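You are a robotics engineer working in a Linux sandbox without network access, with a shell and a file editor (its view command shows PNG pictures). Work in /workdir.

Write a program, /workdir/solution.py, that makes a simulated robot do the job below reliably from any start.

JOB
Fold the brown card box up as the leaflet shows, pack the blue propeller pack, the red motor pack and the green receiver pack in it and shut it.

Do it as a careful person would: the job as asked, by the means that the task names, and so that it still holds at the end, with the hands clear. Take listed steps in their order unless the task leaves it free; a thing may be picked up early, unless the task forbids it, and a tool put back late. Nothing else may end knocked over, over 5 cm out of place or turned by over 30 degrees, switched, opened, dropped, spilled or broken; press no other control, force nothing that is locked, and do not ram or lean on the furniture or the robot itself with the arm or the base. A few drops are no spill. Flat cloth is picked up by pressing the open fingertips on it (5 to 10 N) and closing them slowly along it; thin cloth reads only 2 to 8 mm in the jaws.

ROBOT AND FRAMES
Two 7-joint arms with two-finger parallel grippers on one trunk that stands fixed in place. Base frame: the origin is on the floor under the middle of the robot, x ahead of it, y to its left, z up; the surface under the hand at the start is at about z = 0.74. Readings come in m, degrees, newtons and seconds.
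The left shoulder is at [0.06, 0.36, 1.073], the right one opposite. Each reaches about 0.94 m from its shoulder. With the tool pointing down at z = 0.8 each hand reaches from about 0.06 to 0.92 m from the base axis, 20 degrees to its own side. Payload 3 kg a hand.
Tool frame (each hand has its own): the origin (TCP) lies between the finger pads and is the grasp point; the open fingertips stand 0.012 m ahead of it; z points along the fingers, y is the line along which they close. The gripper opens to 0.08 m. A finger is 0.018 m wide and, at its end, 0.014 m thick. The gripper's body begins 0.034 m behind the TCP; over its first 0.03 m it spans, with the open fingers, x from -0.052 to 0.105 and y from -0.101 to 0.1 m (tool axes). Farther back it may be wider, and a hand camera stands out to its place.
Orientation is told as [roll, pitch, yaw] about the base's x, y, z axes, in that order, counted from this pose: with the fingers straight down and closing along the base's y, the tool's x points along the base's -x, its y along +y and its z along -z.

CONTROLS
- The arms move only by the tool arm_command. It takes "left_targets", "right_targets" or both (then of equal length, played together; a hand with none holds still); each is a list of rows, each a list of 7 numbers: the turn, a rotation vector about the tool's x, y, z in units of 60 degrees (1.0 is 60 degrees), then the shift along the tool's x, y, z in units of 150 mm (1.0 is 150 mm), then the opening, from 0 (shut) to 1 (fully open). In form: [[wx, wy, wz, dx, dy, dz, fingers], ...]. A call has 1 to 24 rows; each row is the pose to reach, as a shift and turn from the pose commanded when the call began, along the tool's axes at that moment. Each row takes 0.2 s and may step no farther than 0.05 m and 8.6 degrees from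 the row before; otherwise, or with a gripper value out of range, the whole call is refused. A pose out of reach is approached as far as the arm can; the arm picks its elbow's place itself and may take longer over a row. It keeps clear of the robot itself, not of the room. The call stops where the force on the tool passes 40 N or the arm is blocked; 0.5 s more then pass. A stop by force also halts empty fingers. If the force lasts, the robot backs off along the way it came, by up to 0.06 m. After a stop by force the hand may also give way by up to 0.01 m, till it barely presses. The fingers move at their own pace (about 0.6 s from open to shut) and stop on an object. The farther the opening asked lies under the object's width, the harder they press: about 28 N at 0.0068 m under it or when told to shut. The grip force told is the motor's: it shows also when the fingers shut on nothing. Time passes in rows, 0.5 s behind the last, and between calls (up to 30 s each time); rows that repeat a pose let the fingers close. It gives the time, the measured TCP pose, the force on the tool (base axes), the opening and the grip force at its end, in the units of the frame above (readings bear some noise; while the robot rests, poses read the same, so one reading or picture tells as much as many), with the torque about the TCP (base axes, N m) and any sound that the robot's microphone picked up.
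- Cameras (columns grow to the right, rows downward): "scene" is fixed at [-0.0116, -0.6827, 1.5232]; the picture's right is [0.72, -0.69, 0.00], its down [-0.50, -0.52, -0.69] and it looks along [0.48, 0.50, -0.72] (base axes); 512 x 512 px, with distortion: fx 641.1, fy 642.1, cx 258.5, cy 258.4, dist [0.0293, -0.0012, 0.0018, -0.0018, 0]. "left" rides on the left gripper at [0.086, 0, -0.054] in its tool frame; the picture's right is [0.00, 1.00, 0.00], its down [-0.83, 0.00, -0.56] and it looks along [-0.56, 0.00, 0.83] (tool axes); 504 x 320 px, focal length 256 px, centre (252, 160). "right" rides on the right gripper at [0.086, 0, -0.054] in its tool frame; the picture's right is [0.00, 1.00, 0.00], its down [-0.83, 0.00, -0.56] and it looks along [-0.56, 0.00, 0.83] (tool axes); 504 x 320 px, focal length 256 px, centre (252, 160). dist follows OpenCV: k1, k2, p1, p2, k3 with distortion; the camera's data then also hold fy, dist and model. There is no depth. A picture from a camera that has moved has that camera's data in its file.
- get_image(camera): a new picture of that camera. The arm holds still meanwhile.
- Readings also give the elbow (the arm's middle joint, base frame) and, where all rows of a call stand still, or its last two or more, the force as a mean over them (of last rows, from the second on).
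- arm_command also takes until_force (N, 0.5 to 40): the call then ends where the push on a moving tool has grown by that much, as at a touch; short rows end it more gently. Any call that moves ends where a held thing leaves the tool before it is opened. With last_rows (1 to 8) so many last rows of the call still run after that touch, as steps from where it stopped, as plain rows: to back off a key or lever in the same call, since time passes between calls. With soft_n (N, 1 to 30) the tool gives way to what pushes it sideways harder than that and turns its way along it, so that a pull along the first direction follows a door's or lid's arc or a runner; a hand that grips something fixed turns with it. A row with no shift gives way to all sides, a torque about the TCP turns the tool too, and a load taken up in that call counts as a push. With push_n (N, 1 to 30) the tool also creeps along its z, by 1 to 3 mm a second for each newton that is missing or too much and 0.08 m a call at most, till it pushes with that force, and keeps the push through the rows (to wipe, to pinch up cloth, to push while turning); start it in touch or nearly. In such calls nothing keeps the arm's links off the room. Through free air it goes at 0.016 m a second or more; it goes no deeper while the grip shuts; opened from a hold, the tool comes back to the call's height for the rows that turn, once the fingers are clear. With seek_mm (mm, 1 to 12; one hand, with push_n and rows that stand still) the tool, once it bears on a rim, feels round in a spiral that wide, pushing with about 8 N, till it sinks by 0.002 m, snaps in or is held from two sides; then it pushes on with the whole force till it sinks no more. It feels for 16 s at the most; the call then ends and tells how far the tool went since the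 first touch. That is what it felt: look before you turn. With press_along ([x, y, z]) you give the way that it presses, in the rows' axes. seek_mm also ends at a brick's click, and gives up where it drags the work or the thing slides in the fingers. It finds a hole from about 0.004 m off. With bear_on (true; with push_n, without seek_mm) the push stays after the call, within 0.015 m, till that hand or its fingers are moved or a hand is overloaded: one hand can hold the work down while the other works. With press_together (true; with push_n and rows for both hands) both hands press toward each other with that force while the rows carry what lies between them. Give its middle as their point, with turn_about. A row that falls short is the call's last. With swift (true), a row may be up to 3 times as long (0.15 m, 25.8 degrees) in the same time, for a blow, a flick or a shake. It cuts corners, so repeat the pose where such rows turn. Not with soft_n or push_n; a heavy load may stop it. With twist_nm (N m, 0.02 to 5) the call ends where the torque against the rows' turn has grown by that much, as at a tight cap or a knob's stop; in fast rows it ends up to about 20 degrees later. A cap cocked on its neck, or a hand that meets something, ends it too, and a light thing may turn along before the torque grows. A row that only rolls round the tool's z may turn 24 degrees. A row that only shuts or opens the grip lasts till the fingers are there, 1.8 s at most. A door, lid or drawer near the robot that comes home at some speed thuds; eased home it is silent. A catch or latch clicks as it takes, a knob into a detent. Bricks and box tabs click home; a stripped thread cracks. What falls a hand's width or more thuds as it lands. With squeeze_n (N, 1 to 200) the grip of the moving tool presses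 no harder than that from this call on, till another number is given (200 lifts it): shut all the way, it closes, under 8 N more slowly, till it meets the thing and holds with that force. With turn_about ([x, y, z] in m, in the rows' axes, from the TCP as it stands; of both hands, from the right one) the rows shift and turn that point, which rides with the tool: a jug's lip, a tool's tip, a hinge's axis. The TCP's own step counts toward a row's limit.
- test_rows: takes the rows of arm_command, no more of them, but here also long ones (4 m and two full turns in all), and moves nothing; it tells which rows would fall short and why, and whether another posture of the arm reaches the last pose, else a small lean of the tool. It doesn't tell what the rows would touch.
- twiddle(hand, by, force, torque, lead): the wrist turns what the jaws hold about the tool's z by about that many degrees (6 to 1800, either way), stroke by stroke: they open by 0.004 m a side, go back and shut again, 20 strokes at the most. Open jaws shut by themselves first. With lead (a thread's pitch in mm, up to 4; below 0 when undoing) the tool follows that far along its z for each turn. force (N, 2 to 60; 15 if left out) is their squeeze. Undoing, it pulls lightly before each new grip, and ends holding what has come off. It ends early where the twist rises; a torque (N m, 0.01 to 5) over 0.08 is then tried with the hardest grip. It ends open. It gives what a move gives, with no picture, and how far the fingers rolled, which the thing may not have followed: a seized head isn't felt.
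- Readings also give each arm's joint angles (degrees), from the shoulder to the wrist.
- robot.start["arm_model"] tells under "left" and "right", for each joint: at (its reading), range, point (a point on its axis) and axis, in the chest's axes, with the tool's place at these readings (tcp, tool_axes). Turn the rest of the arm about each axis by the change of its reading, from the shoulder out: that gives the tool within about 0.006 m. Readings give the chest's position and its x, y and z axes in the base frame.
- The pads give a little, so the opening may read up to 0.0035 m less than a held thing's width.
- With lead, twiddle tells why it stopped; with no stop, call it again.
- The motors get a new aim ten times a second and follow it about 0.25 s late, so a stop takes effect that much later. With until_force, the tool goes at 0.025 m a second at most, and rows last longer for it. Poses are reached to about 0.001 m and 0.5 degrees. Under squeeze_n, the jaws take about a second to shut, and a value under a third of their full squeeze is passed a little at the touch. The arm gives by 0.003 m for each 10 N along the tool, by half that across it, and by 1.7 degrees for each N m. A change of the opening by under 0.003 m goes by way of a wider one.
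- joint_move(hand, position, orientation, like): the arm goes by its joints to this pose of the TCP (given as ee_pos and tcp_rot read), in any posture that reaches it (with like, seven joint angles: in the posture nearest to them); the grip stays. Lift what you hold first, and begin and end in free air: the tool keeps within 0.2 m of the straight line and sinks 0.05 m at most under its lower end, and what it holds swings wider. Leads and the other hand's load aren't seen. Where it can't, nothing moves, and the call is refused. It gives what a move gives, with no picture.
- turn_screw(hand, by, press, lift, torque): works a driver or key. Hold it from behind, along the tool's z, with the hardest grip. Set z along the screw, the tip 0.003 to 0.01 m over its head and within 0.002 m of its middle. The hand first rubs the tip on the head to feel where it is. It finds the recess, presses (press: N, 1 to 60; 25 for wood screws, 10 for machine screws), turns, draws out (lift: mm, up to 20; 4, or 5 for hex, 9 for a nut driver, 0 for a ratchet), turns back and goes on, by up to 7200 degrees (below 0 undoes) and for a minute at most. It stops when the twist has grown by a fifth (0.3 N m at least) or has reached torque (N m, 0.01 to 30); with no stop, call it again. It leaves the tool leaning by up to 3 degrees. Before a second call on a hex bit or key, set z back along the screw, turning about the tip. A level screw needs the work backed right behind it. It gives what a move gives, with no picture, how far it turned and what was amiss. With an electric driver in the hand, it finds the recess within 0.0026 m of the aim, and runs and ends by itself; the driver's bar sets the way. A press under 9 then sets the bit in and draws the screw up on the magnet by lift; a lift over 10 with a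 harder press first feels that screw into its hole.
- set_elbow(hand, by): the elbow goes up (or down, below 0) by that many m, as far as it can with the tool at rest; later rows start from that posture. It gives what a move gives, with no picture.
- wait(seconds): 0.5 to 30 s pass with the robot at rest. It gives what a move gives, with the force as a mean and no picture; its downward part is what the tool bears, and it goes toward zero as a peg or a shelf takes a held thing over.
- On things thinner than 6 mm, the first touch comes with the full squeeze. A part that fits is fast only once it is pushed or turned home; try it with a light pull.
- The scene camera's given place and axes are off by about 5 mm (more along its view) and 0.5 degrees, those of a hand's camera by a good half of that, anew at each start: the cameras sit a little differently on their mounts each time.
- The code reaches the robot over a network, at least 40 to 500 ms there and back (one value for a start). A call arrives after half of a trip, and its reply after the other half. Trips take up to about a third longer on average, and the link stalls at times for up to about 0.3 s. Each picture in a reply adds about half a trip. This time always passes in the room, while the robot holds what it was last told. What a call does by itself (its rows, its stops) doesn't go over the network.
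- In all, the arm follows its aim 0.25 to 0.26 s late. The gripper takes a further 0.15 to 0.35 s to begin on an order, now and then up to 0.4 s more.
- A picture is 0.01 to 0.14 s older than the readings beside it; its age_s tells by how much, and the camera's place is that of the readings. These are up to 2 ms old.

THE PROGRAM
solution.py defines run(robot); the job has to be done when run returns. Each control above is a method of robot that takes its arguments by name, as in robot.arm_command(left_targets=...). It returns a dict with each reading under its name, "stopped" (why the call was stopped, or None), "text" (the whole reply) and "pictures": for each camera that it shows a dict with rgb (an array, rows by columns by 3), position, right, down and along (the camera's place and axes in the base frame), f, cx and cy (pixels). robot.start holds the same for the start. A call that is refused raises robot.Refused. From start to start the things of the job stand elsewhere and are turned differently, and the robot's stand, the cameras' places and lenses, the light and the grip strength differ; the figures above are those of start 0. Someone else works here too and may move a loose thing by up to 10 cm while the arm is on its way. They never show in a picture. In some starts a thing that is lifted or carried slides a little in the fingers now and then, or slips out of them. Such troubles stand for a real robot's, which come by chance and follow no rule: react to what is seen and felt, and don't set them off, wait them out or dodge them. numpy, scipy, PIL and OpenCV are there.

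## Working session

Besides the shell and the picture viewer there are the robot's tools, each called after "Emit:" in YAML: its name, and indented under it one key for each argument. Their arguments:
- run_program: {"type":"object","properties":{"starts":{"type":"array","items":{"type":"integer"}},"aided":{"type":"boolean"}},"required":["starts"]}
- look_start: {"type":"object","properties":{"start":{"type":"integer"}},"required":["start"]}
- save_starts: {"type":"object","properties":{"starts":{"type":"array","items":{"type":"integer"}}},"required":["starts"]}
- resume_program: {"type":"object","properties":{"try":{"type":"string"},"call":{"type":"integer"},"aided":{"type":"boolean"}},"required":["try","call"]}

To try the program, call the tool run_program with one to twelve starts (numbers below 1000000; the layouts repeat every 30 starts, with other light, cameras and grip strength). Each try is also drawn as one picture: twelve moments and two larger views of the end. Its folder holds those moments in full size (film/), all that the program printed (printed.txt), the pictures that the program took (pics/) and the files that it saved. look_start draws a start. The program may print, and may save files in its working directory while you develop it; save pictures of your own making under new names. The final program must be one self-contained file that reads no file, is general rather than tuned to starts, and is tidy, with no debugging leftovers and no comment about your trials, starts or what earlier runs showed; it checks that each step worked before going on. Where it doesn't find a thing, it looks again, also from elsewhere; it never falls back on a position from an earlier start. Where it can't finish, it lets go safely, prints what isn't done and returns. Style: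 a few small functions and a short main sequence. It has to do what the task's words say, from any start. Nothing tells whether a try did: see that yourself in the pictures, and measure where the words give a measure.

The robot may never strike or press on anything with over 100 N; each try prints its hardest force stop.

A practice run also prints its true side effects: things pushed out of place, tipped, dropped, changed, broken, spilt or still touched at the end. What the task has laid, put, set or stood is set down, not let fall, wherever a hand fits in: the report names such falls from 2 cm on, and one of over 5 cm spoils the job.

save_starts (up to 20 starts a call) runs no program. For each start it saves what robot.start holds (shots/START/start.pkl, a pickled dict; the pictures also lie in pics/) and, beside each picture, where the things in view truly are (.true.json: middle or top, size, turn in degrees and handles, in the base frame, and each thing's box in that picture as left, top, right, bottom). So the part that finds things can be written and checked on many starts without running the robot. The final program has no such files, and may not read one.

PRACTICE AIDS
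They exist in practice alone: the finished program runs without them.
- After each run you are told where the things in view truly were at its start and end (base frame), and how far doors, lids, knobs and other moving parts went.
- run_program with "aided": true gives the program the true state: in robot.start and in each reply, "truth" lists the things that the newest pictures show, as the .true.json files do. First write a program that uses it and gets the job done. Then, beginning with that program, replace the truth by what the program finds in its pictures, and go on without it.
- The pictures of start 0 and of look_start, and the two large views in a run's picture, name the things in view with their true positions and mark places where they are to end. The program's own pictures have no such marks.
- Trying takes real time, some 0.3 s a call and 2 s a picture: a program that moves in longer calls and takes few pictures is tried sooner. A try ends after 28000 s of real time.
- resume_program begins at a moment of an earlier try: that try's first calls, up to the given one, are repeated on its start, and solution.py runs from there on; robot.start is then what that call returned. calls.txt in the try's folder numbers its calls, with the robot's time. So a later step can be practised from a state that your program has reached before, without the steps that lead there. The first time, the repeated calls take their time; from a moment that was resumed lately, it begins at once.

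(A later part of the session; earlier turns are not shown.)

View /workdir/pics/m.png

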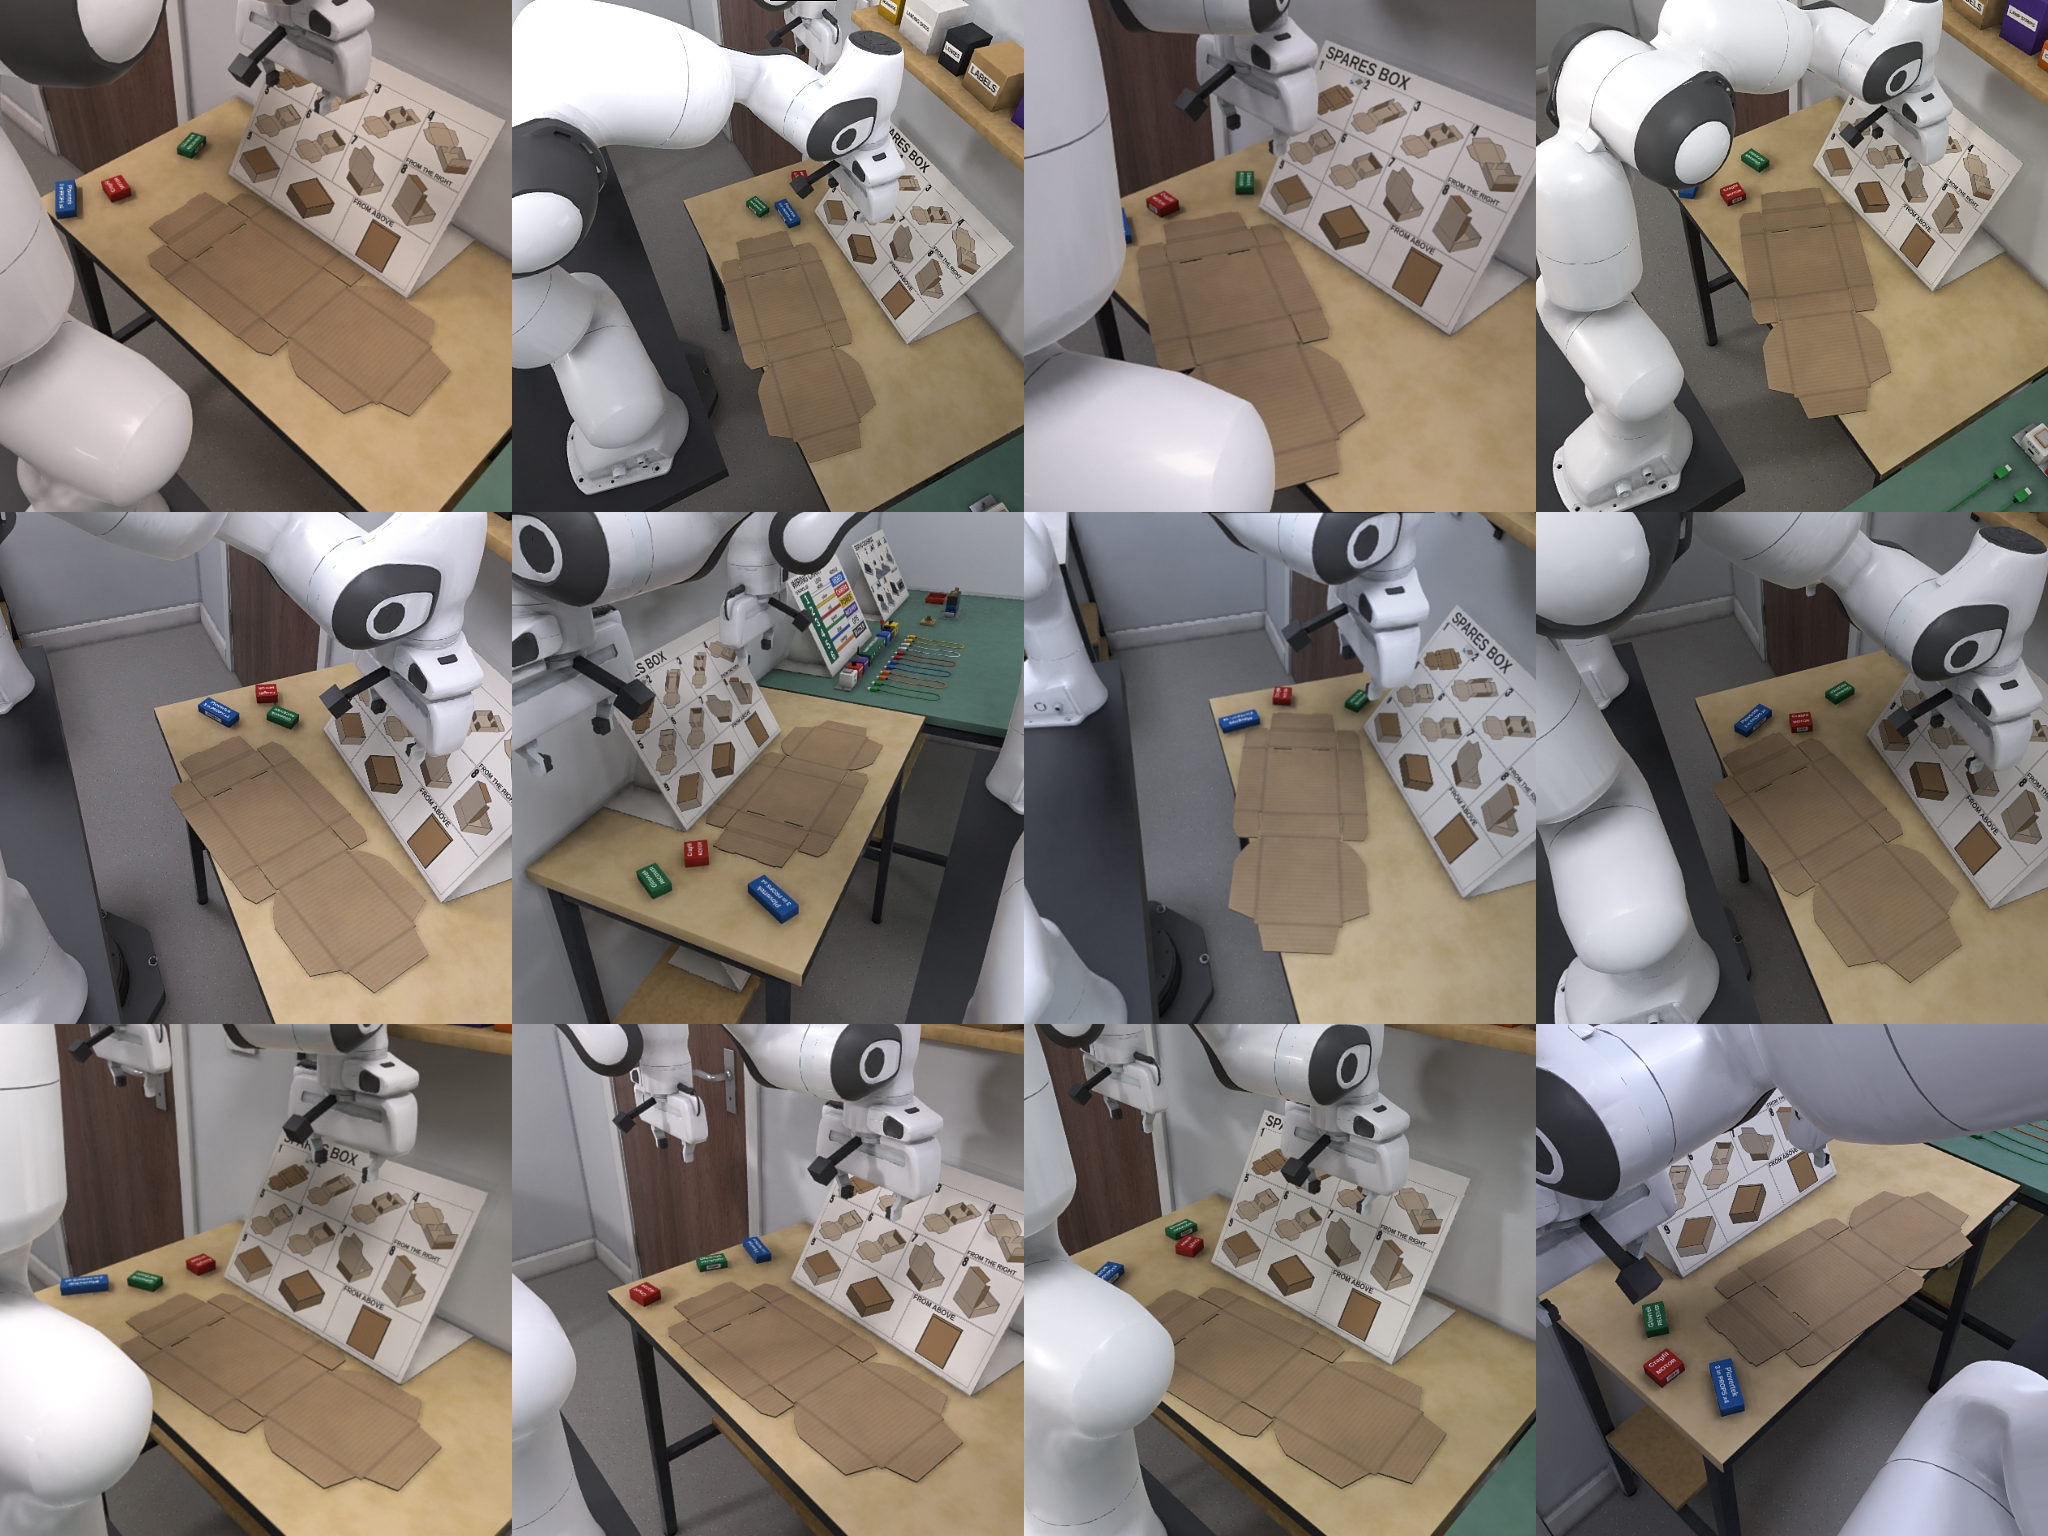

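View /workdir/pics/s0.png

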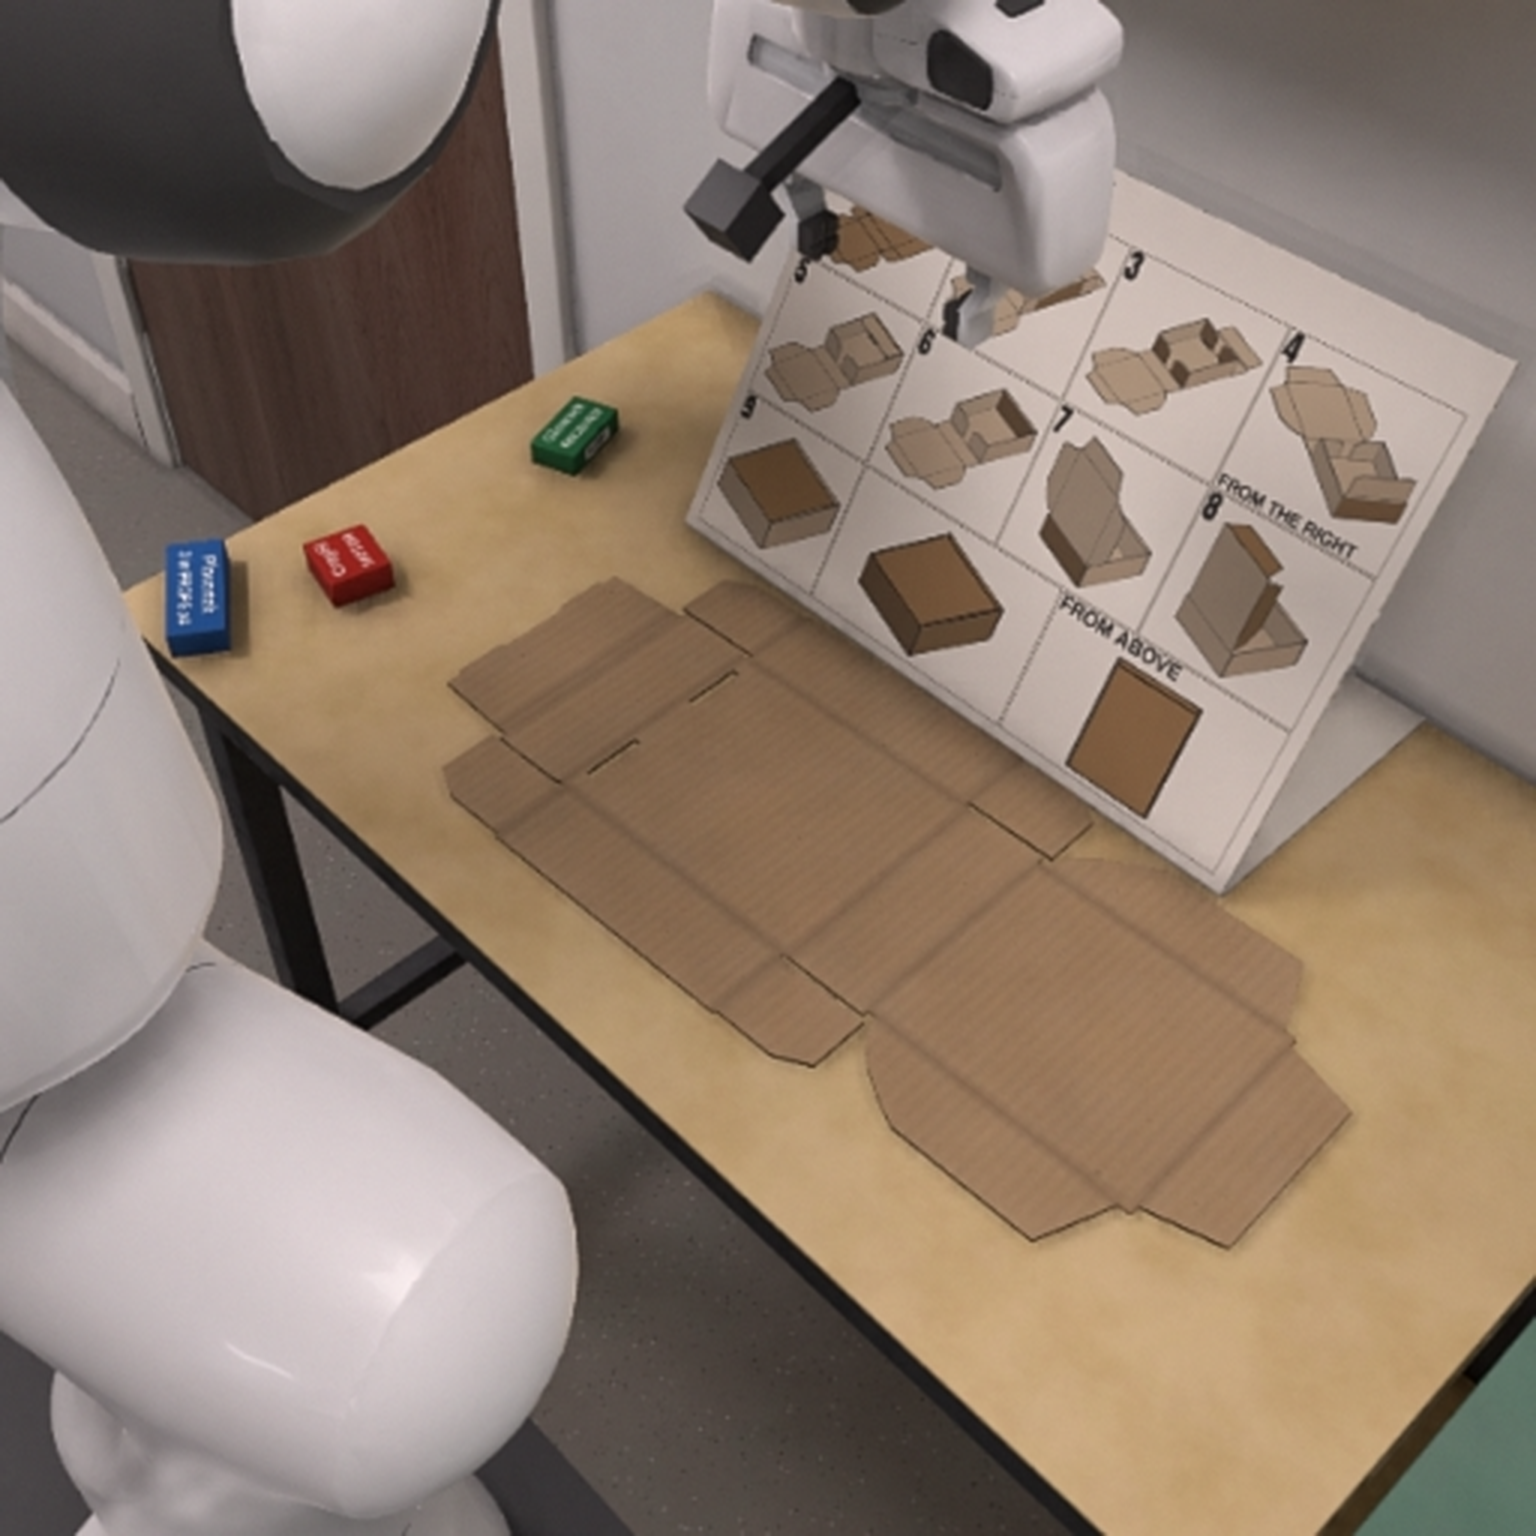

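```bash
cd /workdir; cat > parts.py <<'E'
import json,glob,numpy as np
al={}
for s in range(30):
    for c in ['scene','left','right']:
        for t in json.load(open(f'/workdir/shots/{s}/pics/000_{c}.true.json'))['things']:
            al.setdefault(s,{})[t['name']]=t
acc={}
for s,a in al.items():
    b=a['brown card box']; c=np.array(b['centre']); 
    y=np.radians(b['yaw'])
    R=np.array([[np.cos(y),-np.sin(y),0],[np.sin(y),np.cos(y),0],[0,0,1]])
    for n,t in a.items():
        if 'pivot' in t:
            d=acc.setdefault(n,{})
            for k in ['centre','pivot']: d.setdefault(k,[]).append(R.T@(np.array(t[k])-c))
            d.setdefault('axis',[]).append(R.T@np.array(t['axis']))
            if 'handles' in t: d.setdefault('handle',[]).append(R.T@(np.array(t['handles'][0])-c))
            d.setdefault('so',[]).append(t['shut_open']+[t['now']])
np.set_printoptions(precision=1,suppress=True)
for n,d in acc.items():
    print(n[15:].ljust(16),len(d['so']),{k:(np.mean(v,0)*(1000 if k not in('so','axis') else 1)) for k,v in d.items()})
for s in al:
    a=al[s]
    print(s,[(a[n]['centre'][:2],a[n]['yaw']) for n in ['brown card box','box leaflet'] if n in a],[(n[:1],a[n]['centre'][:2],a[n]['yaw']) for n in a if 'pack' in n], [(n,a[n]['centre']) for n in a if 'carton' in n or 'switch' in n][:2])
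E
python3 parts.py
```

```text
left side        30 {'centre': array([-97. ,  -0.3,   0. ]), 'pivot': array([-71.5,  -0.2,   0. ]), 'axis': array([-0.,  1.,  0.]), 'so': array([90.,  0.,  0.])}
left back ear    30 {'centre': array([-97.3, 111.4,   0. ]), 'pivot': array([-98.,  83.,   0.]), 'axis': array([1., 0., 0.]), 'handle': array([-87.2, 133.5,   0. ]), 'so': array([90.,  0.,  0.])}
back wall        30 {'centre': array([ -0.3, 112.3,   0. ]), 'pivot': array([-0.3, 86.6,  0. ]), 'axis': array([1., 0., 0.]), 'so': array([90.,  0.,  0.])}
left front ear   22 {'centre': array([ -96.7, -112.6,    0. ]), 'pivot': array([-97.5, -83.5,   0. ]), 'axis': array([-1., -0.,  0.]), 'handle': array([ -86.4, -135.5,    0. ]), 'so': array([90.,  0.,  0.])}
inner wall       15 {'centre': array([   0.4, -169.6,    0. ]), 'pivot': array([   0.4, -144.4,    0. ]), 'axis': array([-1., -0.,  0.]), 'handle': array([   0.7, -186.6,    0. ]), 'so': array([90.,  0.,  0.])}
front wall       22 {'centre': array([   0.4, -112.3,    0. ]), 'pivot': array([  0.2, -86.6,   0. ]), 'axis': array([-1., -0.,  0.]), 'so': array([90.,  0.,  0.])}
right side       19 {'centre': array([97.1,  0.2,  0. ]), 'pivot': array([71.5,  0.2,  0. ]), 'axis': array([ 0., -1.,  0.]), 'so': array([90.,  0.,  0.])}
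wall top         17 {'centre': array([   0.5, -141.2,    0. ]), 'pivot': array([   0.5, -137.5,    0. ]), 'axis': array([-1., -0.,  0.]), 'so': array([90.,  0.,  0.])}
right back ear   22 {'centre': array([ 96.7, 111.9,   0. ]), 'pivot': array([97.6, 83.4,  0. ]), 'axis': array([1., 0., 0.]), 'handle': array([ 92.4, 133.9,   0. ]), 'so': array([90.,  0.,  0.])}
left lid wing    19 {'centre': array([-87.2, 222.3,   0. ]), 'pivot': array([-67.5, 219.1,   0. ]), 'axis': array([-0.,  1.,  0.]), 'handle': array([-102.7,  234. ,    0. ]), 'so': array([90.,  0.,  0.])}
                 2 {'centre': array([-339.2, -360.6,  409. ]), 'pivot': array([-341.2, -360.7,  409. ]), 'axis': array([-0.,  1.,  0.]), 'handle': array([-336.3, -360.5,  408. ]), 'so': array([-9.,  9.,  9.])}
right front ear  9 {'centre': array([  97.4, -112.2,    0. ]), 'pivot': array([ 97.9, -82.8,   0. ]), 'axis': array([-1., -0.,  0.]), 'handle': array([  92.8, -135. ,    0. ]), 'so': array([90.,  0.,  0.])}
lid              19 {'centre': array([ -0.6, 219.2,   0. ]), 'pivot': array([ -0.3, 137.5,   0. ]), 'axis': array([1., 0., 0.]), 'so': array([90.,  0.,  0.])}
lid flap         5 {'centre': array([ -1. , 321.6,   0. ]), 'pivot': array([ -1. , 300.4,   0. ]), 'axis': array([1., 0., 0.]), 'handle': array([ -1.4, 335.3,   0. ]), 'so': array([90.,  0.,  0.])}
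right lid wing   8 {'centre': array([ 86.3, 222.7,   0. ]), 'pivot': array([ 66.6, 219.5,   0. ]), 'axis': array([ 0., -1.,  0.]), 'handle': array([101.5, 234.7,   0. ]), 'so': array([90.,  0.,  0.])}
0 [([0.48, -0.162], -178.0), ([0.699, -0.17], -90.0)] [('b', [0.34, 0.184], -122.0), ('r', [0.422, 0.145], 77.0), ('g', [0.606, 0.153], 20.0)] []
1 [([0.411, -0.218], 171.0), ([0.699, -0.22], -90.0)] [('b', [0.533, 0.011], -88.0), ('r', [0.621, 0.11], 74.0), ('g', [0.472, 0.065], -75.0)] [('light switch', [0.786, 0.16, 1.15]), ('bearing carton', [0.733, -0.012, 1.243])]
2 [([0.43, 0.003], 156.0), ([0.699, -0.07], -90.0)] [('b', [0.381, 0.242], 68.0), ('r', [0.475, 0.25], -87.0), ('g', [0.629, 0.213], -129.0)] []
3 [([0.489, -0.171], 156.0), ([0.749, -0.163], -90.0)] [('b', [0.393, 0.143], -132.0), ('r', [0.453, 0.06], -4.0), ('g', [0.548, 0.127], 104.0)] [('label carton', [0.783, -0.225, 1.249]), ('lamp strip carton', [0.783, -0.317, 1.262])]
4 [([0.468, -0.169], -168.0), ([0.749, -0.22], -90.0)] [('b', [0.471, 0.109], -59.0), ('r', [0.585, 0.13], 164.0), ('g', [0.589, 0.049], 128.0)] [('label carton', [0.783, -0.275, 1.249]), ('lens carton', [0.783, -0.191, 1.247])]
5 [([0.473, -0.14], 179.0), ([0.699, -0.17], -90.0)] [('b', [0.391, 0.129], -26.0), ('r', [0.551, 0.09], -56.0), ('g', [0.579, 0.172], -29.0)] []
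6 [([0.482, -0.015], 162.0), ([0.749, -0.12], -90.0)] [('b', [0.401, 0.175], -174.0), ('r', [0.513, 0.232], 68.0), ('g', [0.673, 0.172], -143.0)] [('lens carton', [0.783, -0.091, 1.247])]
7 [([0.358, -0.147], -169.0), ([0.642, -0.232], -90.0)] [('b', [0.345, 0.102], 32.0), ('r', [0.434, 0.057], -14.0), ('g', [0.55, 0.115], -161.0)] [('label carton', [0.683, -0.225, 1.249])]
8 [([0.467, -0.104], -175.0), ([0.699, -0.12], -90.0)] [('b', [0.387, 0.23], 150.0), ('r', [0.593, 0.15], -180.0), ('g', [0.478, 0.168], 114.0)] [('lamp strip carton', [0.733, -0.267, 1.262]), ('connector carton', [0.733, -0.357, 1.24])]
9 [([0.502, -0.188], -177.0), ([0.749, -0.27], -90.0)] [('b', [0.666, 0.072], 75.0), ('r', [0.398, 0.059], 99.0), ('g', [0.561, 0.085], -19.0)] [('label carton', [0.783, -0.325, 1.249])]
10 [([0.391, -0.208], -174.0), ([0.635, -0.201], -90.0)] [('b', [0.362, 0.103], 23.0), ('r', [0.542, 0.076], -159.0), ('g', [0.574, 0.143], 0.0)] [('connector carton', [0.683, -0.407, 1.24])]
11 [([0.471, -0.012], 173.0), ([0.749, -0.07], -90.0)] [('b', [0.431, 0.246], 149.0), ('r', [0.523, 0.285], -91.0), ('g', [0.609, 0.233], -31.0)] []
12 [([0.364, -0.151], -167.0), ([0.649, -0.22], -90.0)] [('b', [0.595, 0.117], -24.0), ('r', [0.38, 0.115], 64.0), ('g', [0.476, 0.095], -102.0)] [('label carton', [0.683, -0.275, 1.249])]
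13 [([0.396, -0.158], 173.0), ([0.649, -0.22], -90.0)] [('b', [0.332, 0.1], -175.0), ('r', [0.425, 0.094], 38.0), ('g', [0.537, 0.042], 158.0)] []
14 [([0.474, -0.212], 176.0), ([0.749, -0.22], -90.0)] [('b', [0.404, 0.101], -74.0), ('r', [0.505, 0.095], 60.0), ('g', [0.622, 0.109], -169.0)] []
15 [([0.385, -0.247], 173.0), ([0.649, -0.27], -90.0)] [('b', [0.318, 0.078], 40.0), ('r', [0.305, -0.019], 68.0), ('g', [0.414, 0.064], -136.0)] []
16 [([0.412, -0.127], -180.0), ([0.65, -0.098], -90.0)] [('b', [0.366, 0.161], -96.0), ('r', [0.59, 0.17], 139.0), ('g', [0.495, 0.113], -55.0)] [('connector carton', [0.683, -0.357, 1.24])]
17 [([0.516, -0.153], -176.0), ([0.749, -0.17], -90.0)] [('b', [0.43, 0.125], -120.0), ('r', [0.622, 0.129], 34.0), ('g', [0.541, 0.142], -22.0)] []
18 [([0.354, -0.115], -173.0), ([0.649, -0.17], -90.0)] [('b', [0.585, 0.131], -56.0), ('r', [0.324, 0.141], -162.0), ('g', [0.423, 0.177], 54.0)] []
19 [([0.511, -0.103], -166.0), ([0.799, -0.12], -90.0)] [('b', [0.508, 0.198], -68.0), ('r', [0.62, 0.12], 47.0), ('g', [0.65, 0.224], 140.0)] [('label carton', [0.833, -0.175, 1.249])]
20 [([0.521, -0.066], 177.0), ([0.749, -0.12], -90.0)] [('b', [0.441, 0.222], -28.0), ('r', [0.543, 0.202], 21.0), ('g', [0.697, 0.177], 95.0)] []
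21 [([0.545, -0.087], -173.0), ([0.799, -0.17], -90.0)] [('b', [0.489, 0.167], 72.0), ('r', [0.595, 0.175], -23.0), ('g', [0.718, 0.115], -127.0)] []
22 [([0.466, -0.149], -166.0), ([0.75, -0.248], -90.0)] [('b', [0.423, 0.122], 79.0), ('r', [0.538, 0.129], 14.0), ('g', [0.645, 0.027], 81.0)] [('lens carton', [0.783, -0.191, 1.247])]
23 [([0.401, -0.066], -174.0), ([0.649, -0.12], -90.0)] [('b', [0.322, 0.223], -163.0), ('r', [0.407, 0.179], -102.0), ('g', [0.475, 0.204], 76.0)] [('light switch', [0.736, 0.26, 1.15])]
24 [([0.5, -0.171], 161.0), ([0.749, -0.22], -90.0)] [('b', [0.406, 0.07], 73.0), ('r', [0.489, 0.074], -103.0), ('g', [0.578, 0.103], -74.0)] [('label carton', [0.783, -0.275, 1.249]), ('lens carton', [0.783, -0.191, 1.247])]
25 [([0.498, -0.179], 167.0), ([0.749, -0.22], -90.0)] [('b', [0.423, 0.072], -144.0), ('r', [0.651, 0.061], -60.0), ('g', [0.533, 0.141], -84.0)] []
26 [([0.44, -0.206], 165.0), ([0.699, -0.22], -90.0)] [('b', [0.53, 0.113], -64.0), ('r', [0.627, 0.075], 32.0), ('g', [0.351, 0.115], 41.0)] [('lens carton', [0.733, -0.191, 1.247])]
27 [([0.471, -0.251], -178.0), ([0.699, -0.27], -90.0)] [('b', [0.338, 0.022], -85.0), ('r', [0.464, -0.004], 157.0), ('g', [0.601, -0.003], -120.0)] [('bearing carton', [0.733, -0.062, 1.243]), ('label carton', [0.733, -0.325, 1.249])]
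28 [([0.46, -0.112], 174.0), ([0.751, -0.156], -90.0)] [('b', [0.463, 0.225], 30.0), ('r', [0.473, 0.139], 149.0), ('g', [0.575, 0.101], 113.0)] []
29 [([0.458, -0.207], -174.0), ([0.701, -0.237], -90.0)] [('b', [0.398, 0.103], -32.0), ('r', [0.412, 0.029], -174.0), ('g', [0.527, 0.074], -71.0)] [('label carton', [0.733, -0.275, 1.249]), ('lens carton', [0.733, -0.191, 1.247])]
```

View /workdir/pics/r0.png

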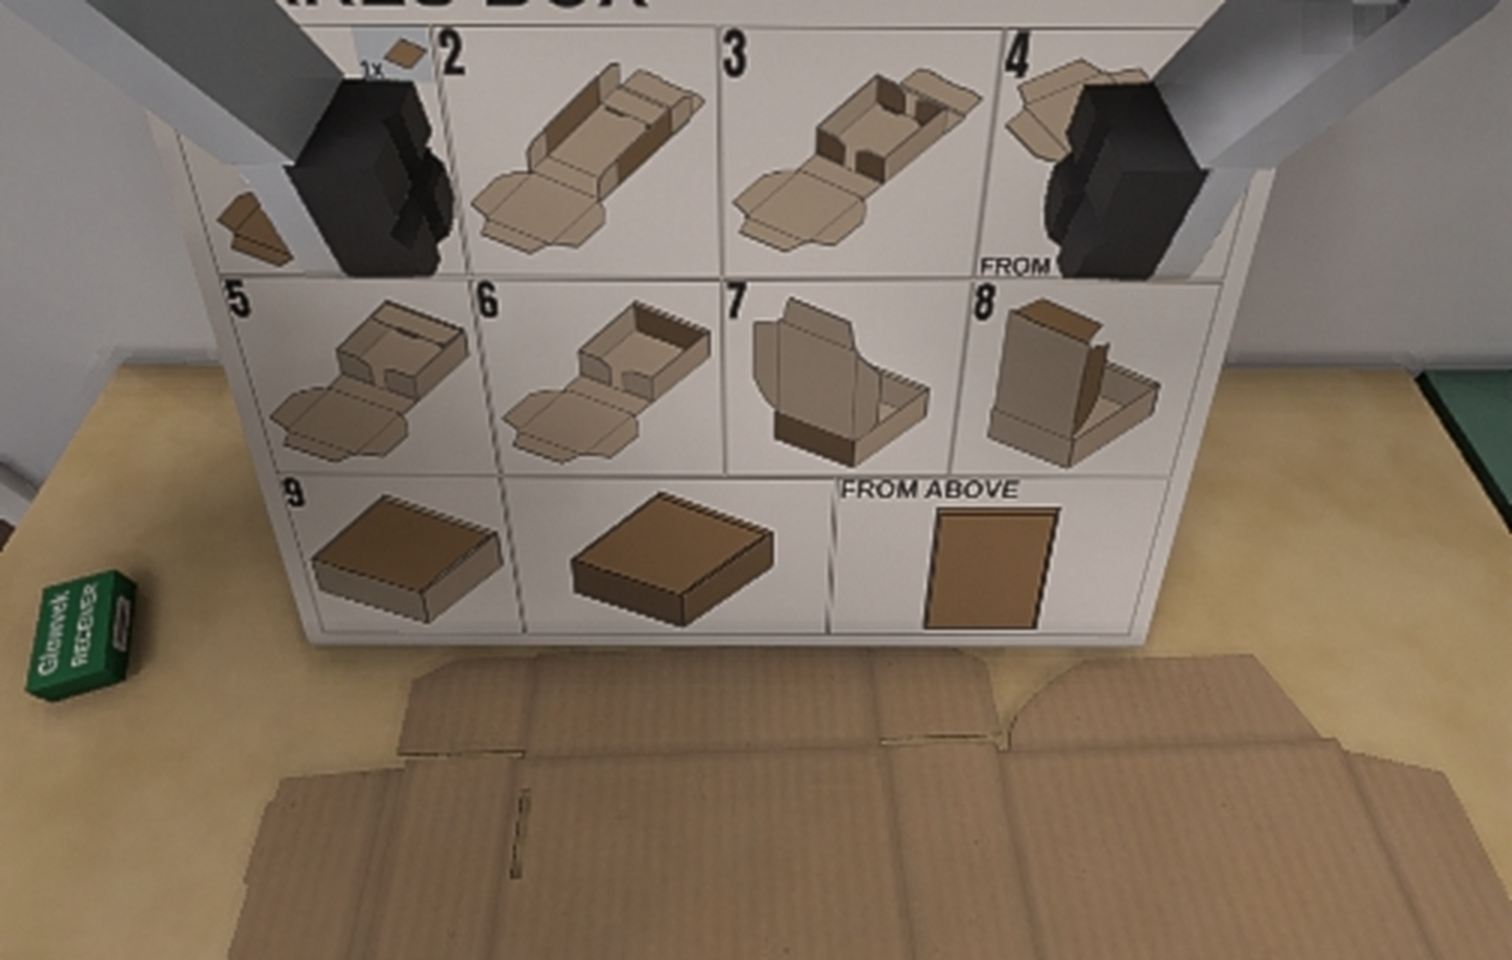

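```bash
mkdir -p /workdir/dev; cd /workdir; cat > dev/lib.py <<'E'
import numpy as np, cv2, json
from scipy.spatial.transform import Rotation as Rot, Slerp
np.set_printoptions(precision=4,suppress=True,linewidth=200)
R0=np.diag([-1.,1,-1])
def rpy(r=0,p=0,y=0): return Rot.from_euler('xyz',[r,p,y],degrees=True).as_matrix()@R0
def rz(a): return Rot.from_euler('z',a,degrees=True).as_matrix()
def rx(a): return Rot.from_euler('x',a,degrees=True).as_matrix()
def ry(a): return Rot.from_euler('y',a,degrees=True).as_matrix()
V=lambda *a: np.array(a,float)
class Bot:
    def __init__(s,robot):
        s.r=robot; s.last=robot.start; s.cmd={}; s.grip={}; s.truth={}; s.n=0
        for h in('left','right'):
            s.cmd[h]=s.pose(h); s.grip[h]=min(1,max(0,s.last[h+'_gripper_width']/0.08))
        s.take(robot.start)
    def take(s,rep):
        if 'left_ee_pos' in rep: s.last=rep
        t=rep.get('truth')
        if t:
            if isinstance(t,dict): t=t.get('things',t)
            for x in t: s.truth[x['name'].replace('brown card box ','')]=x
        return rep
    def pose(s,h): return V(*s.last[h+'_ee_pos']),rpy(*s.last[h+'_tcp_rot'])
    def force(s,h): return V(*s.last[h+'_ft_force'])
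    def path(s,h,wps,step=0.04,turn=8.):
        p,R=s.cmd[h]; g=s.grip[h]; out=[]
        for w in wps:
            q=p if w[0] is None else np.array(w[0],float); Q=R if len(w)<2 or w[1] is None else w[1]
            if len(w)>2 and w[2] is not None: g=w[2]
            rv=Rot.from_matrix(R.T@Q).as_rotvec()
            n=max(1,int(np.ceil(max(np.linalg.norm(q-p)/step,np.degrees(np.linalg.norm(rv))/turn)-1e-6)))
            for i in range(1,n+1): out.append((p+(q-p)*i/n,R@Rot.from_rotvec(rv*i/n).as_matrix(),g))
            p,R=q,Q
        return out
    def rows(s,h,ps):
        p,R=s.cmd[h]
        return [[*map(float,np.degrees(Rot.from_matrix(R.T@Q).as_rotvec())/60),*map(float,R.T@(q-p)/0.15),float(g)] for q,Q,g in ps]
    def play(s,paths,**kw):
        n=max(map(len,paths.values()))
        paths={h:p+[p[-1]]*(n-len(p)) for h,p in paths.items()}
        for i in range(0,n,24):
            rep=s.take(s.r.arm_command(**{h+'_targets':s.rows(h,p[i:i+24]) for h,p in paths.items()},**kw)); s.n+=1
            for h,p in paths.items():
                q,Q,g=p[i:i+24][-1]; s.grip[h]=g
                s.cmd[h]=(q,Q)
                if rep['stopped'] or 'push_n' in kw or np.linalg.norm(s.pose(h)[0]-q)>0.006: s.cmd[h]=s.pose(h)
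            if rep['stopped']: print('  stopped:',rep['stopped']); break
        return rep
    def go(s,h,*wps,step=0.04,turn=8.,**kw): return s.play({h:s.path(h,wps,step,turn)},**kw)
    def both(s,l,r,step=0.04,turn=8.,**kw): return s.play({'left':s.path('left',l,step,turn),'right':s.path('right',r,step,turn)},**kw)
    def look(s,c):
        s.n+=1; return s.take(s.r.get_image(camera=c))['pictures'][c]
    def ang(s): return {k:v['now'] for k,v in s.truth.items() if 'now' in v and abs(v['now'])>0.5}
E
cat > dev/mk.sh <<'E'
#!/bin/bash
cd /workdir; cat "$@" > solution.py; python3 -m py_compile solution.py && echo built
E
chmod +x dev/mk.sh
cat > dev/e1.py <<'E'
def run(robot):
    import os,time
    print(os.getcwd(), [a for a in dir(robot) if not a.startswith('_')])
    b=Bot(robot)
    print(robot.start['truth'][:2])
    t=time.time()
    rep=b.go('right',(V(0.50,-0.17,1.0),rpy(0,-20,0)))
    print(time.time()-t,rep['text'],rep.keys(),rep['pictures'].keys())
    b.look('right')
    rep=b.go('right',(V(0.56,-0.10,0.96),rpy(0,34,0)))
    print(rep['text'])
    b.look('right')
    b.go('right',(V(0.54,-0.22,0.96),rpy(0,34,0)))
    b.look('right')
    b.go('right',(V(0.54,-0.38,0.96),rpy(0,34,0)))
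    b.look('right')
    b.go('right',(V(0.50,-0.05,0.88),rpy(0,34,0)))
    b.look('right')
    b.go('right',(V(0.40,-0.25,0.95),rpy(0,0,0)))
    b.both([(V(0.40,0.06,0.95),rpy(0,0,-90))],[(V(0.40,-0.10,0.95),rpy(0,0,90),0)])
    b.look('left');b.look('right');b.look('scene')
    print(b.last['text'])
    print(json.dumps(b.truth))
E
dev/mk.sh dev/lib.py dev/e1.py
```

```text
built
```

Emit:
run_program:
  starts: [0]
  aided: true

```text
start 0: the program ran to its end; ended at 16 s after 15 calls; force stops 0; side effects: none; picture: runs/003_start0/film.png
truly, at the start (base frame, m): brown card box middle [0.48, -0.162, 0.741], turned -178.0 degrees; blue propeller pack middle [0.34, 0.184, 0.749], turned -122.0 degrees; brown card box inside top [0.48, -0.164, 0.743], turned -178.0 degrees; red motor pack middle [0.422, 0.145, 0.75], turned 77.0 degrees; green receiver pack middle [0.606, 0.153, 0.748], turned 20.0 degrees; box leaflet middle [0.699, -0.17, 0.873], turned -90.0 degrees; brown card box left side middle [0.577, -0.159, 0.741], turned to -0.0 degrees (shut 90.0, open 0.0); brown card box left back ear middle [0.581, -0.27, 0.741], turned to 0.0 degrees (shut 90.0, open 0.0); brown card box back wall middle [0.484, -0.274, 0.741], turned to -0.0 degrees (shut 90.0, open 0.0); brown card box left front ear middle [0.573, -0.046, 0.741], turned to -0.0 degrees (shut 90.0, open 0.0); brown card box inner wall middle [0.473, 0.007, 0.741], turned to 0.0 degrees (shut 90.0, open 0.0); brown card box front wall middle [0.476, -0.05, 0.741], turned to -0.0 degrees (shut 90.0, open 0.0); brown card box right side middle [0.383, -0.166, 0.741], turned to -0.0 degrees (shut 90.0, open 0.0); brown card box wall top middle [0.475, -0.021, 0.741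], turned to -0.0 degrees (shut 90.0, open 0.0); brown card box right back ear middle [0.387, -0.277, 0.741], turned to 0.0 degrees (shut 90.0, open 0.0); brown card box left lid wing middle [0.575, -0.382, 0.741], turned to 0.0 degrees (shut 90.0, open 0.0)
truly, at the end (base frame, m): brown card box middle [0.48, -0.162, 0.741], turned -178.0 degrees; blue propeller pack middle [0.34, 0.184, 0.749], turned -122.0 degrees; brown card box inside top [0.48, -0.164, 0.743], turned -178.0 degrees; red motor pack middle [0.422, 0.145, 0.75], turned 77.0 degrees; green receiver pack middle [0.606, 0.153, 0.748], turned 20.0 degrees; brown card box right front ear middle [0.379, -0.053, 0.741], turned to -0.0 degrees (shut 90.0, open 0.0); brown card box right side middle [0.383, -0.166, 0.741], turned to -0.0 degrees (shut 90.0, open 0.0); brown card box inner wall middle [0.473, 0.007, 0.741], turned to 0.0 degrees (shut 90.0, open 0.0); brown card box front wall middle [0.476, -0.05, 0.741], turned to -0.0 degrees (shut 90.0, open 0.0); brown card box wall top middle [0.475, -0.021, 0.741], turned to -0.0 degrees (shut 90.0, open 0.0); brown card box right back ear middle [0.387, -0.277, 0.741], turned to 0.0 degrees (shut 90.0, open 0.0); brown card box left front ear middle [0.573, -0.046, 0.741], turned to -0.0 degrees (shut 90.0, open 0.0); brown card box left side middle [0.577, -0.159, 0.741], turned to -0.0 degrees (shut 90.0, open 0.0); brown card box back wall middle [0.484, -0.274, 0.741], turned to -0.0 degrees (shut 90.0, open 0.0); brown card box left back ear middle [0.581, -0.27, 0.741], turned to 0.0 degrees (shut 90.0, open 0.0); box leaflet middle [0.699, -0.17, 0.873], turned -90.0 degrees
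truly, parts that move: brown card box left side turns from 90 (shut) to 0 (open) degrees: -0 at the start, -0 to -0 on the way, -0 at the end; brown card box left back ear turns from 90 (shut) to 0 (open) degrees: 0 at the start, 0 to 0 on the way, 0 at the end; brown card box back wall turns from 90 (shut) to 0 (open) degrees: -0 at the start, -0 to -0 on the way, -0 at the end; brown card box left front ear turns from 90 (shut) to 0 (open) degrees: -0 at the start, -0 to -0 on the way, -0 at the end; brown card box inner wall turns from 90 (shut) to 0 (open) degrees: 0 at the start, 0 to 0 on the way, 0 at the end; brown card box front wall turns from 90 (shut) to 0 (open) degrees: -0 at the start, -0 to -0 on the way, -0 at the end; brown card box right side turns from 90 (shut) to 0 (open) degrees: -0 at the start, -0 to -0 on the way, -0 at the end; brown card box wall top turns from 90 (shut) to 0 (open) degrees: -0 at the start, -0 to -0 on the way, -0 at the end
, "shut_open": [90.0, 0.0]}, "back wall": {"name": "brown card box back wall", "centre": [0.484, -0.274, 0.741], "moves": "turns", "axis": [-1.0, -0.04, 0.0], "pivot": [0.483, -0.249, 0.741], "now": -0.0, "shut_open": [90.0, 0.0]}, "left front ear": {"name": "brown card box left front ear", "centre": [0.573, -0.046, 0.741], "handles": [[0.561, -0.024, 0.741]], "moves": "turns", "axis": [1.0, 0.04, 0.0], "pivot": [0.574, -0.076, 0.741], "now": -0.0, "shut_open": [90.0, 0.0]}, "inner wall": {"name": "brown card box inner wall", "centre": [0.473, 0.007, 0.741], "handles": [[0.473, 0.024, 0.741]], "moves": "turns", "axis": [1.0, 0.04, 0.0], "pivot": [0.474, -0.018, 0.741], "now": 0.0, "shut_open": [90.0, 0.0]}, "front wall": {"name": "brown card box front wall", "centre": [0.476, -0.05, 0.741], "moves": "turns",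 "axis": [1.0, 0.04, 0.0], "pivot": [0.477, -0.076, 0.741], "now": -0.0, "shut_open": [90.0, 0.0]}, "right side": {"name": "brown card box right side", "centre": [0.383, -0.166, 0.741], "moves": "turns", "axis": [-0.04, 1.0, 0.0], "pivot": [0.408, -0.165, 0.741], "now": -0.0, "shut_open": [90.0, 0.0]}, "wall top": {"name": "brown card box wall top", "centre": [0.475, -0.021, 0.741], "moves": "turns", "axis": [1.0, 0.04, 0.0], "pivot": [0.475, -0.025, 0.741], "now": -0.0, "shut_open": [90.0, 0.0]}, "right back ear": {"name": "brown card box right back ear", "centre": [0.387, -0.277, 0.741], "handles": [[0.392, -0.299, 0.741]], "moves": "turns", "axis": [-1.0, -0.04, 0.0], "pivot": [0.385, -0.249, 0.741], "now": 0.0, "shut_open": [90.0, 0.0]}, "left lid wing": {"name": "brown card box left lid wing", "centre": [0.575, -0.382, 0.741], "handles": [[0.59, -0.393, 0.741]], "moves": "turns", "axis": [0.04, -1.0, 0.0], "pivot": [0.555, -0.379, 0.741], "now": 0.0, "shut_open": [90.0, 0.0]}, "right front ear": {"name": "brown card box right front ear", "centre": [0.379, -0.053, 0.741], "handles": [[0.382, -0.031, 0.741]], "moves": "turns", "axis": [1.0, 0.04, 0.0], "pivot": [0.379, -0.083, 0.741], "now": -0.0, "shut_open": [90.0, 0.0]}, "right lid wing": {"name": "brown card box right lid wing", "centre": [0.401, -0.388, 0.741], "handles": [[0.386, -0.4, 0.741]], "moves": "turns", "axis": [-0.04, 1.0, 0.0], "pivot": [0.421, -0.384, 0.741], "now": 0.0, "shut_open": [90.0, 0.0]}, "lid": {"name": "brown card box lid", "centre": [0.488, -0.381, 0.741], "moves": "turns", "axis": [-1.0, -0.04, 0.0], "pivot": [0.485, -0.3, 0.741], "now": 0.0, "shut_open": [90.0, 0.0]}}
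```

```bash
cd /workdir; ls -R runs/003_start0; cat runs/003_start0/calls.txt; cut -c1-900 runs/003_start0/printed.txt | head -90
```

```text
runs/003_start0:
calls.txt
film
film.png
pics
printed.txt
solution.py

runs/003_start0/film:
00_0s.png
01_0s.png
02_5s.png
03_5s.png
04_5s.png
05_12s.png
06_12s.png
07_16s.png
08_16s.png
09_16s.png
10_16s.png
11_16s.png

runs/003_start0/pics:
000_left.json
000_left.png
000_right.json
000_right.png
000_scene.json
000_scene.png
002_right.json
002_right.png
004_right.json
004_right.png
007_right.json
007_right.png
009_right.json
009_right.png
011_right.json
011_right.png
015_left.json
015_left.png
016_right.json
016_right.png
017_scene.json
017_scene.png
1 1.3 s arm_command
2 1.5 s get_image
3 4.8 s arm_command
4 5.0 s get_image
5 6.3 s arm_command
6 6.6 s get_image
7 7.8 s arm_command
8 8.1 s get_image
9 9.3 s arm_command
10 9.5 s get_image
11 11.4 s arm_command
12 14.5 s arm_command
13 14.8 s get_image
14 15.1 s get_image
15 15.5 s get_image
/workdir/runs/003_start0 ['Refused', 'start']
[{'name': 'brown card box', 'centre': [0.48, -0.162, 0.741], 'size': [0.143, 0.173, 0.003], 'yaw': -178.0, 'tilt': 0, 'foot_top_z': [0.74, 0.743]}, {'name': 'blue propeller pack', 'centre': [0.34, 0.184, 0.749], 'size': [0.084, 0.034, 0.018], 'yaw': -122.0, 'tilt': 0, 'foot_top_z': [0.74, 0.758]}]
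0.856518030166626 clock: 1.3
left_ee_pos: [0.4979, 0.2427, 0.9965]
left_tcp_rot: [0.0, 0.0, 0.0]
left_ft_force: [0.9, 0.2, 0.9]
left_wrist_torque: [-0.03, -0.01, -0.01]
left_gripper_width: 0.0801
left_gripper_force: 0.0
left_joint angles: [8.4, -10.3, 6.5, 142.2, 1.6, 48.1, 13.8]
left_elbow: [0.0814, 0.3473, 1.3993]
right_ee_pos: [0.5016, -0.169, 1.0013]
right_tcp_rot: [0.2, -20.1, 0.1]
right_ft_force: [-0.1, 0.5, -0.9]
right_wrist_torque: [0.0, -0.03, 0.01]
right_gripper_width: 0.0801
right_gripper_force: 0.2
right_joint angles: [13.3, -12.4, 10.9, 149.8, -13.6, 24.5, 35.6]
right_elbow: [0.067, -0.3436, 1.3972]
right joints allow a turn about the tool's z of: [140.0, -260.0]
chest position: [-0.0002, 0.0, 1.073]
chest axes: [[1.0, 0.0, 0.0], [0.0, 1.0, -0.0001], [0.0, 0.0001, 1.0]] dict_keys(['stopped', 'text', 'clock', 'left_ee_pos', 'left_tcp_rot', 'left_ft_force', 'left_wrist_torque', 'left_gripper_width', 'left_gripper_force', 'left_joint angles', 'left_elbow', 'right_ee_pos', 'right_tcp_rot', 'right_ft_force', 'right_wrist_torque', 'right_gripper_width', 'right_gripper_force', 'right_joint angles', 'right_elbow', "right joints allow a turn about the tool's z of", 'chest position', 'chest axes', 'truth', 'pictures']) dict_keys([])
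  stopped: stopped in row 7 (right hand): the arm was blocked (hand on something outside); the commanded pose is now the measured one
clock: 4.8
left_ee_pos: [0.4985, 0.2439, 0.996]
left_tcp_rot: [0.0, 0.0, 0.0]
left_ft_force: [-0.7, 0.1, 0.0]
left_wrist_torque: [0.0, -0.01, 0.02]
left_gripper_width: 0.0801
left_gripper_force: 0.1
left_joint angles: [8.4, -10.3, 6.5, 142.2, 1.6, 48.0, 13.7]
left_elbow: [0.084, 0.3452, 1.3986]
right_ee_pos: [0.532, -0.1179, 0.973]
right_tcp_rot: [0.2, 20.1, 0.0]
right_ft_force: [-0.5, -0.6, 0.7]
right_wrist_torque: [0.0, 0.0, 0.0]
right_gripper_width: 0.0801
right_gripper_force: 0.0
right_joint angles: [15.7, 13.8, 9.2, 113.4, 6.6, 71.4, 21.8]
right_elbow: [0.2046, -0.3071, 1.3631]
right joints allow a turn about the tool's z of: [100.0, -270.0]
the right wrist leant on something, up to 54 N
chest position: [-0.0002, -0.0001, 1.073]
chest axes: [[1.0, 0.0, 0.0001], [0.0, 1.0, 0.0], [-0.0001, 0.0, 1.0]]
hardest press of base, trunk or arm so far: 47 N
stops so far: 1
stopped in row 7 (right hand): the arm was blocked (hand on something outside); the commanded pose is now the measured one
  stopped: stopped in row 3 (right hand): the arm was blocked (hand on something outside); the commanded pose is now the measured one
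  stopped: stopped in row 2 (right hand): the arm was blocked; the commanded pose is now the measured one
  stopped: stopped in row 2 (right hand): the arm was blocked; the commanded pose is now the measured one
clock: 14.5
left_ee_pos: [0.4011, 0.0618, 0.9491]
left_tcp_rot: [0.0, 0.2, -90.3]
left_ft_force: [-0.5, 0.7, 0.0]
left_wrist_torque: [0.03, 0.0, 0.03]
left_gripper_width: 0.0801
left_gripper_force: 0.0
left_joint angles: [27.1, -5.3, 14.2, 144.7, 1.8, 40.6, -50.4]
left_elbow: [0.0944, 0.3179, 1.3944]
right_ee_pos: [0.4013, -0.0997, 0.9501]
right_tcp_rot: [-0.5, -0.2, 90.0]
right_ft_force: [0.6, -0.3, 0.4]
right_wrist_torque: [-0.04, 0.03, -0.01]
right_gripper_width: 0.0001
right_gripper_force: 21.9
right_joint angles: [31.9, -9.5, 5.6, 149.5, 1.3, 39.4, -53.6]
right_elbow: [0.0783, -0.3388, 1.3998]
left joints allow a turn about the tool's z of: [160.0, -170.0]
right joints allow a turn about the tool's z of: [180.0, -160.0]
chest position: [-0.0001, 0.0, 1.073]
chest axes: [[1.0, 0.0001, -0.0001], [-0.0001, 1.0, -0.0001], [0.0001, 0.0001, 1.0]]
hardest press of base, trunk or arm so far: 47 N
stops so far: 4
{"brown card box": {"name": "brown card box", "centre": [0.48, -0.162, 0.741], "size": [0.143, 0.173, 0.003], "yaw": -178.0, "tilt": 0, "foot_top_z": [0.74, 0.743]}, "blue propeller pack": {"name": "blue propeller pack", "centre": [0.34, 0.184, 0.749], "size": [0.084, 0.034, 0.018], "yaw": -122.0, "tilt": 0, "foot_top_z": [0.74, 0.758]}, "inside": {"name": "brown card box inside", "top": [0.48, -0.164, 0.743], "size": [0.116, 0.136], "yaw": -178.0}, "red motor pack": {"name": "red motor pack", "centre": [0.422, 0.145, 0.75], "size": [0.044, 0.04, 0.02], "yaw": 77.0, "tilt": 0, "foot_top_z": [0.74, 0.76]}, "green receiver pack": {"name": "green receiver pack",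 "centre": [0.606, 0.153, 0.748], "size": [0.058, 0.034, 0.017], "yaw": 20.0, "tilt": 0, "foot_top_z": [0.74, 0.757]}, "box leaflet": {"name": "box leaflet", "centre": [0.699, -0.17, 0.873], "size": [0.42, 0.193, 0.265], "yaw": -90.0
```

```bash
cd /workdir; cat > dev/mont.py <<'E'
import sys
from PIL import Image, ImageDraw
# usage: mont.py out cols scale files...
out,cols,sc=sys.argv[1],int(sys.argv[2]),float(sys.argv[3]); fs=sys.argv[4:]
ims=[]
for f in fs:
    im=Image.open(f).convert('RGB')
    if ('_left' in f or '_right' in f): im=im.rotate(180)
    im=im.resize((int(im.width*sc),int(im.height*sc)),Image.LANCZOS)
    ImageDraw.Draw(im).text((3,3),f.split('/')[-1],fill=(255,255,0))
    ims.append(im)
w=max(i.width for i in ims);h=max(i.height for i in ims)
W=Image.new('RGB',(w*cols,h*((len(ims)+cols-1)//cols)))
for i,im in enumerate(ims): W.paste(im,((i%cols)*w,(i//cols)*h))
W.save(out)
E
python3 dev/mont.py pics/m.png 2 1.9 runs/003_start0/pics/0{02,04,07,11}_right.png runs/003_start0/pics/015_left.png runs/003_start0/pics/016_right.png
```

```text
(no output)
```

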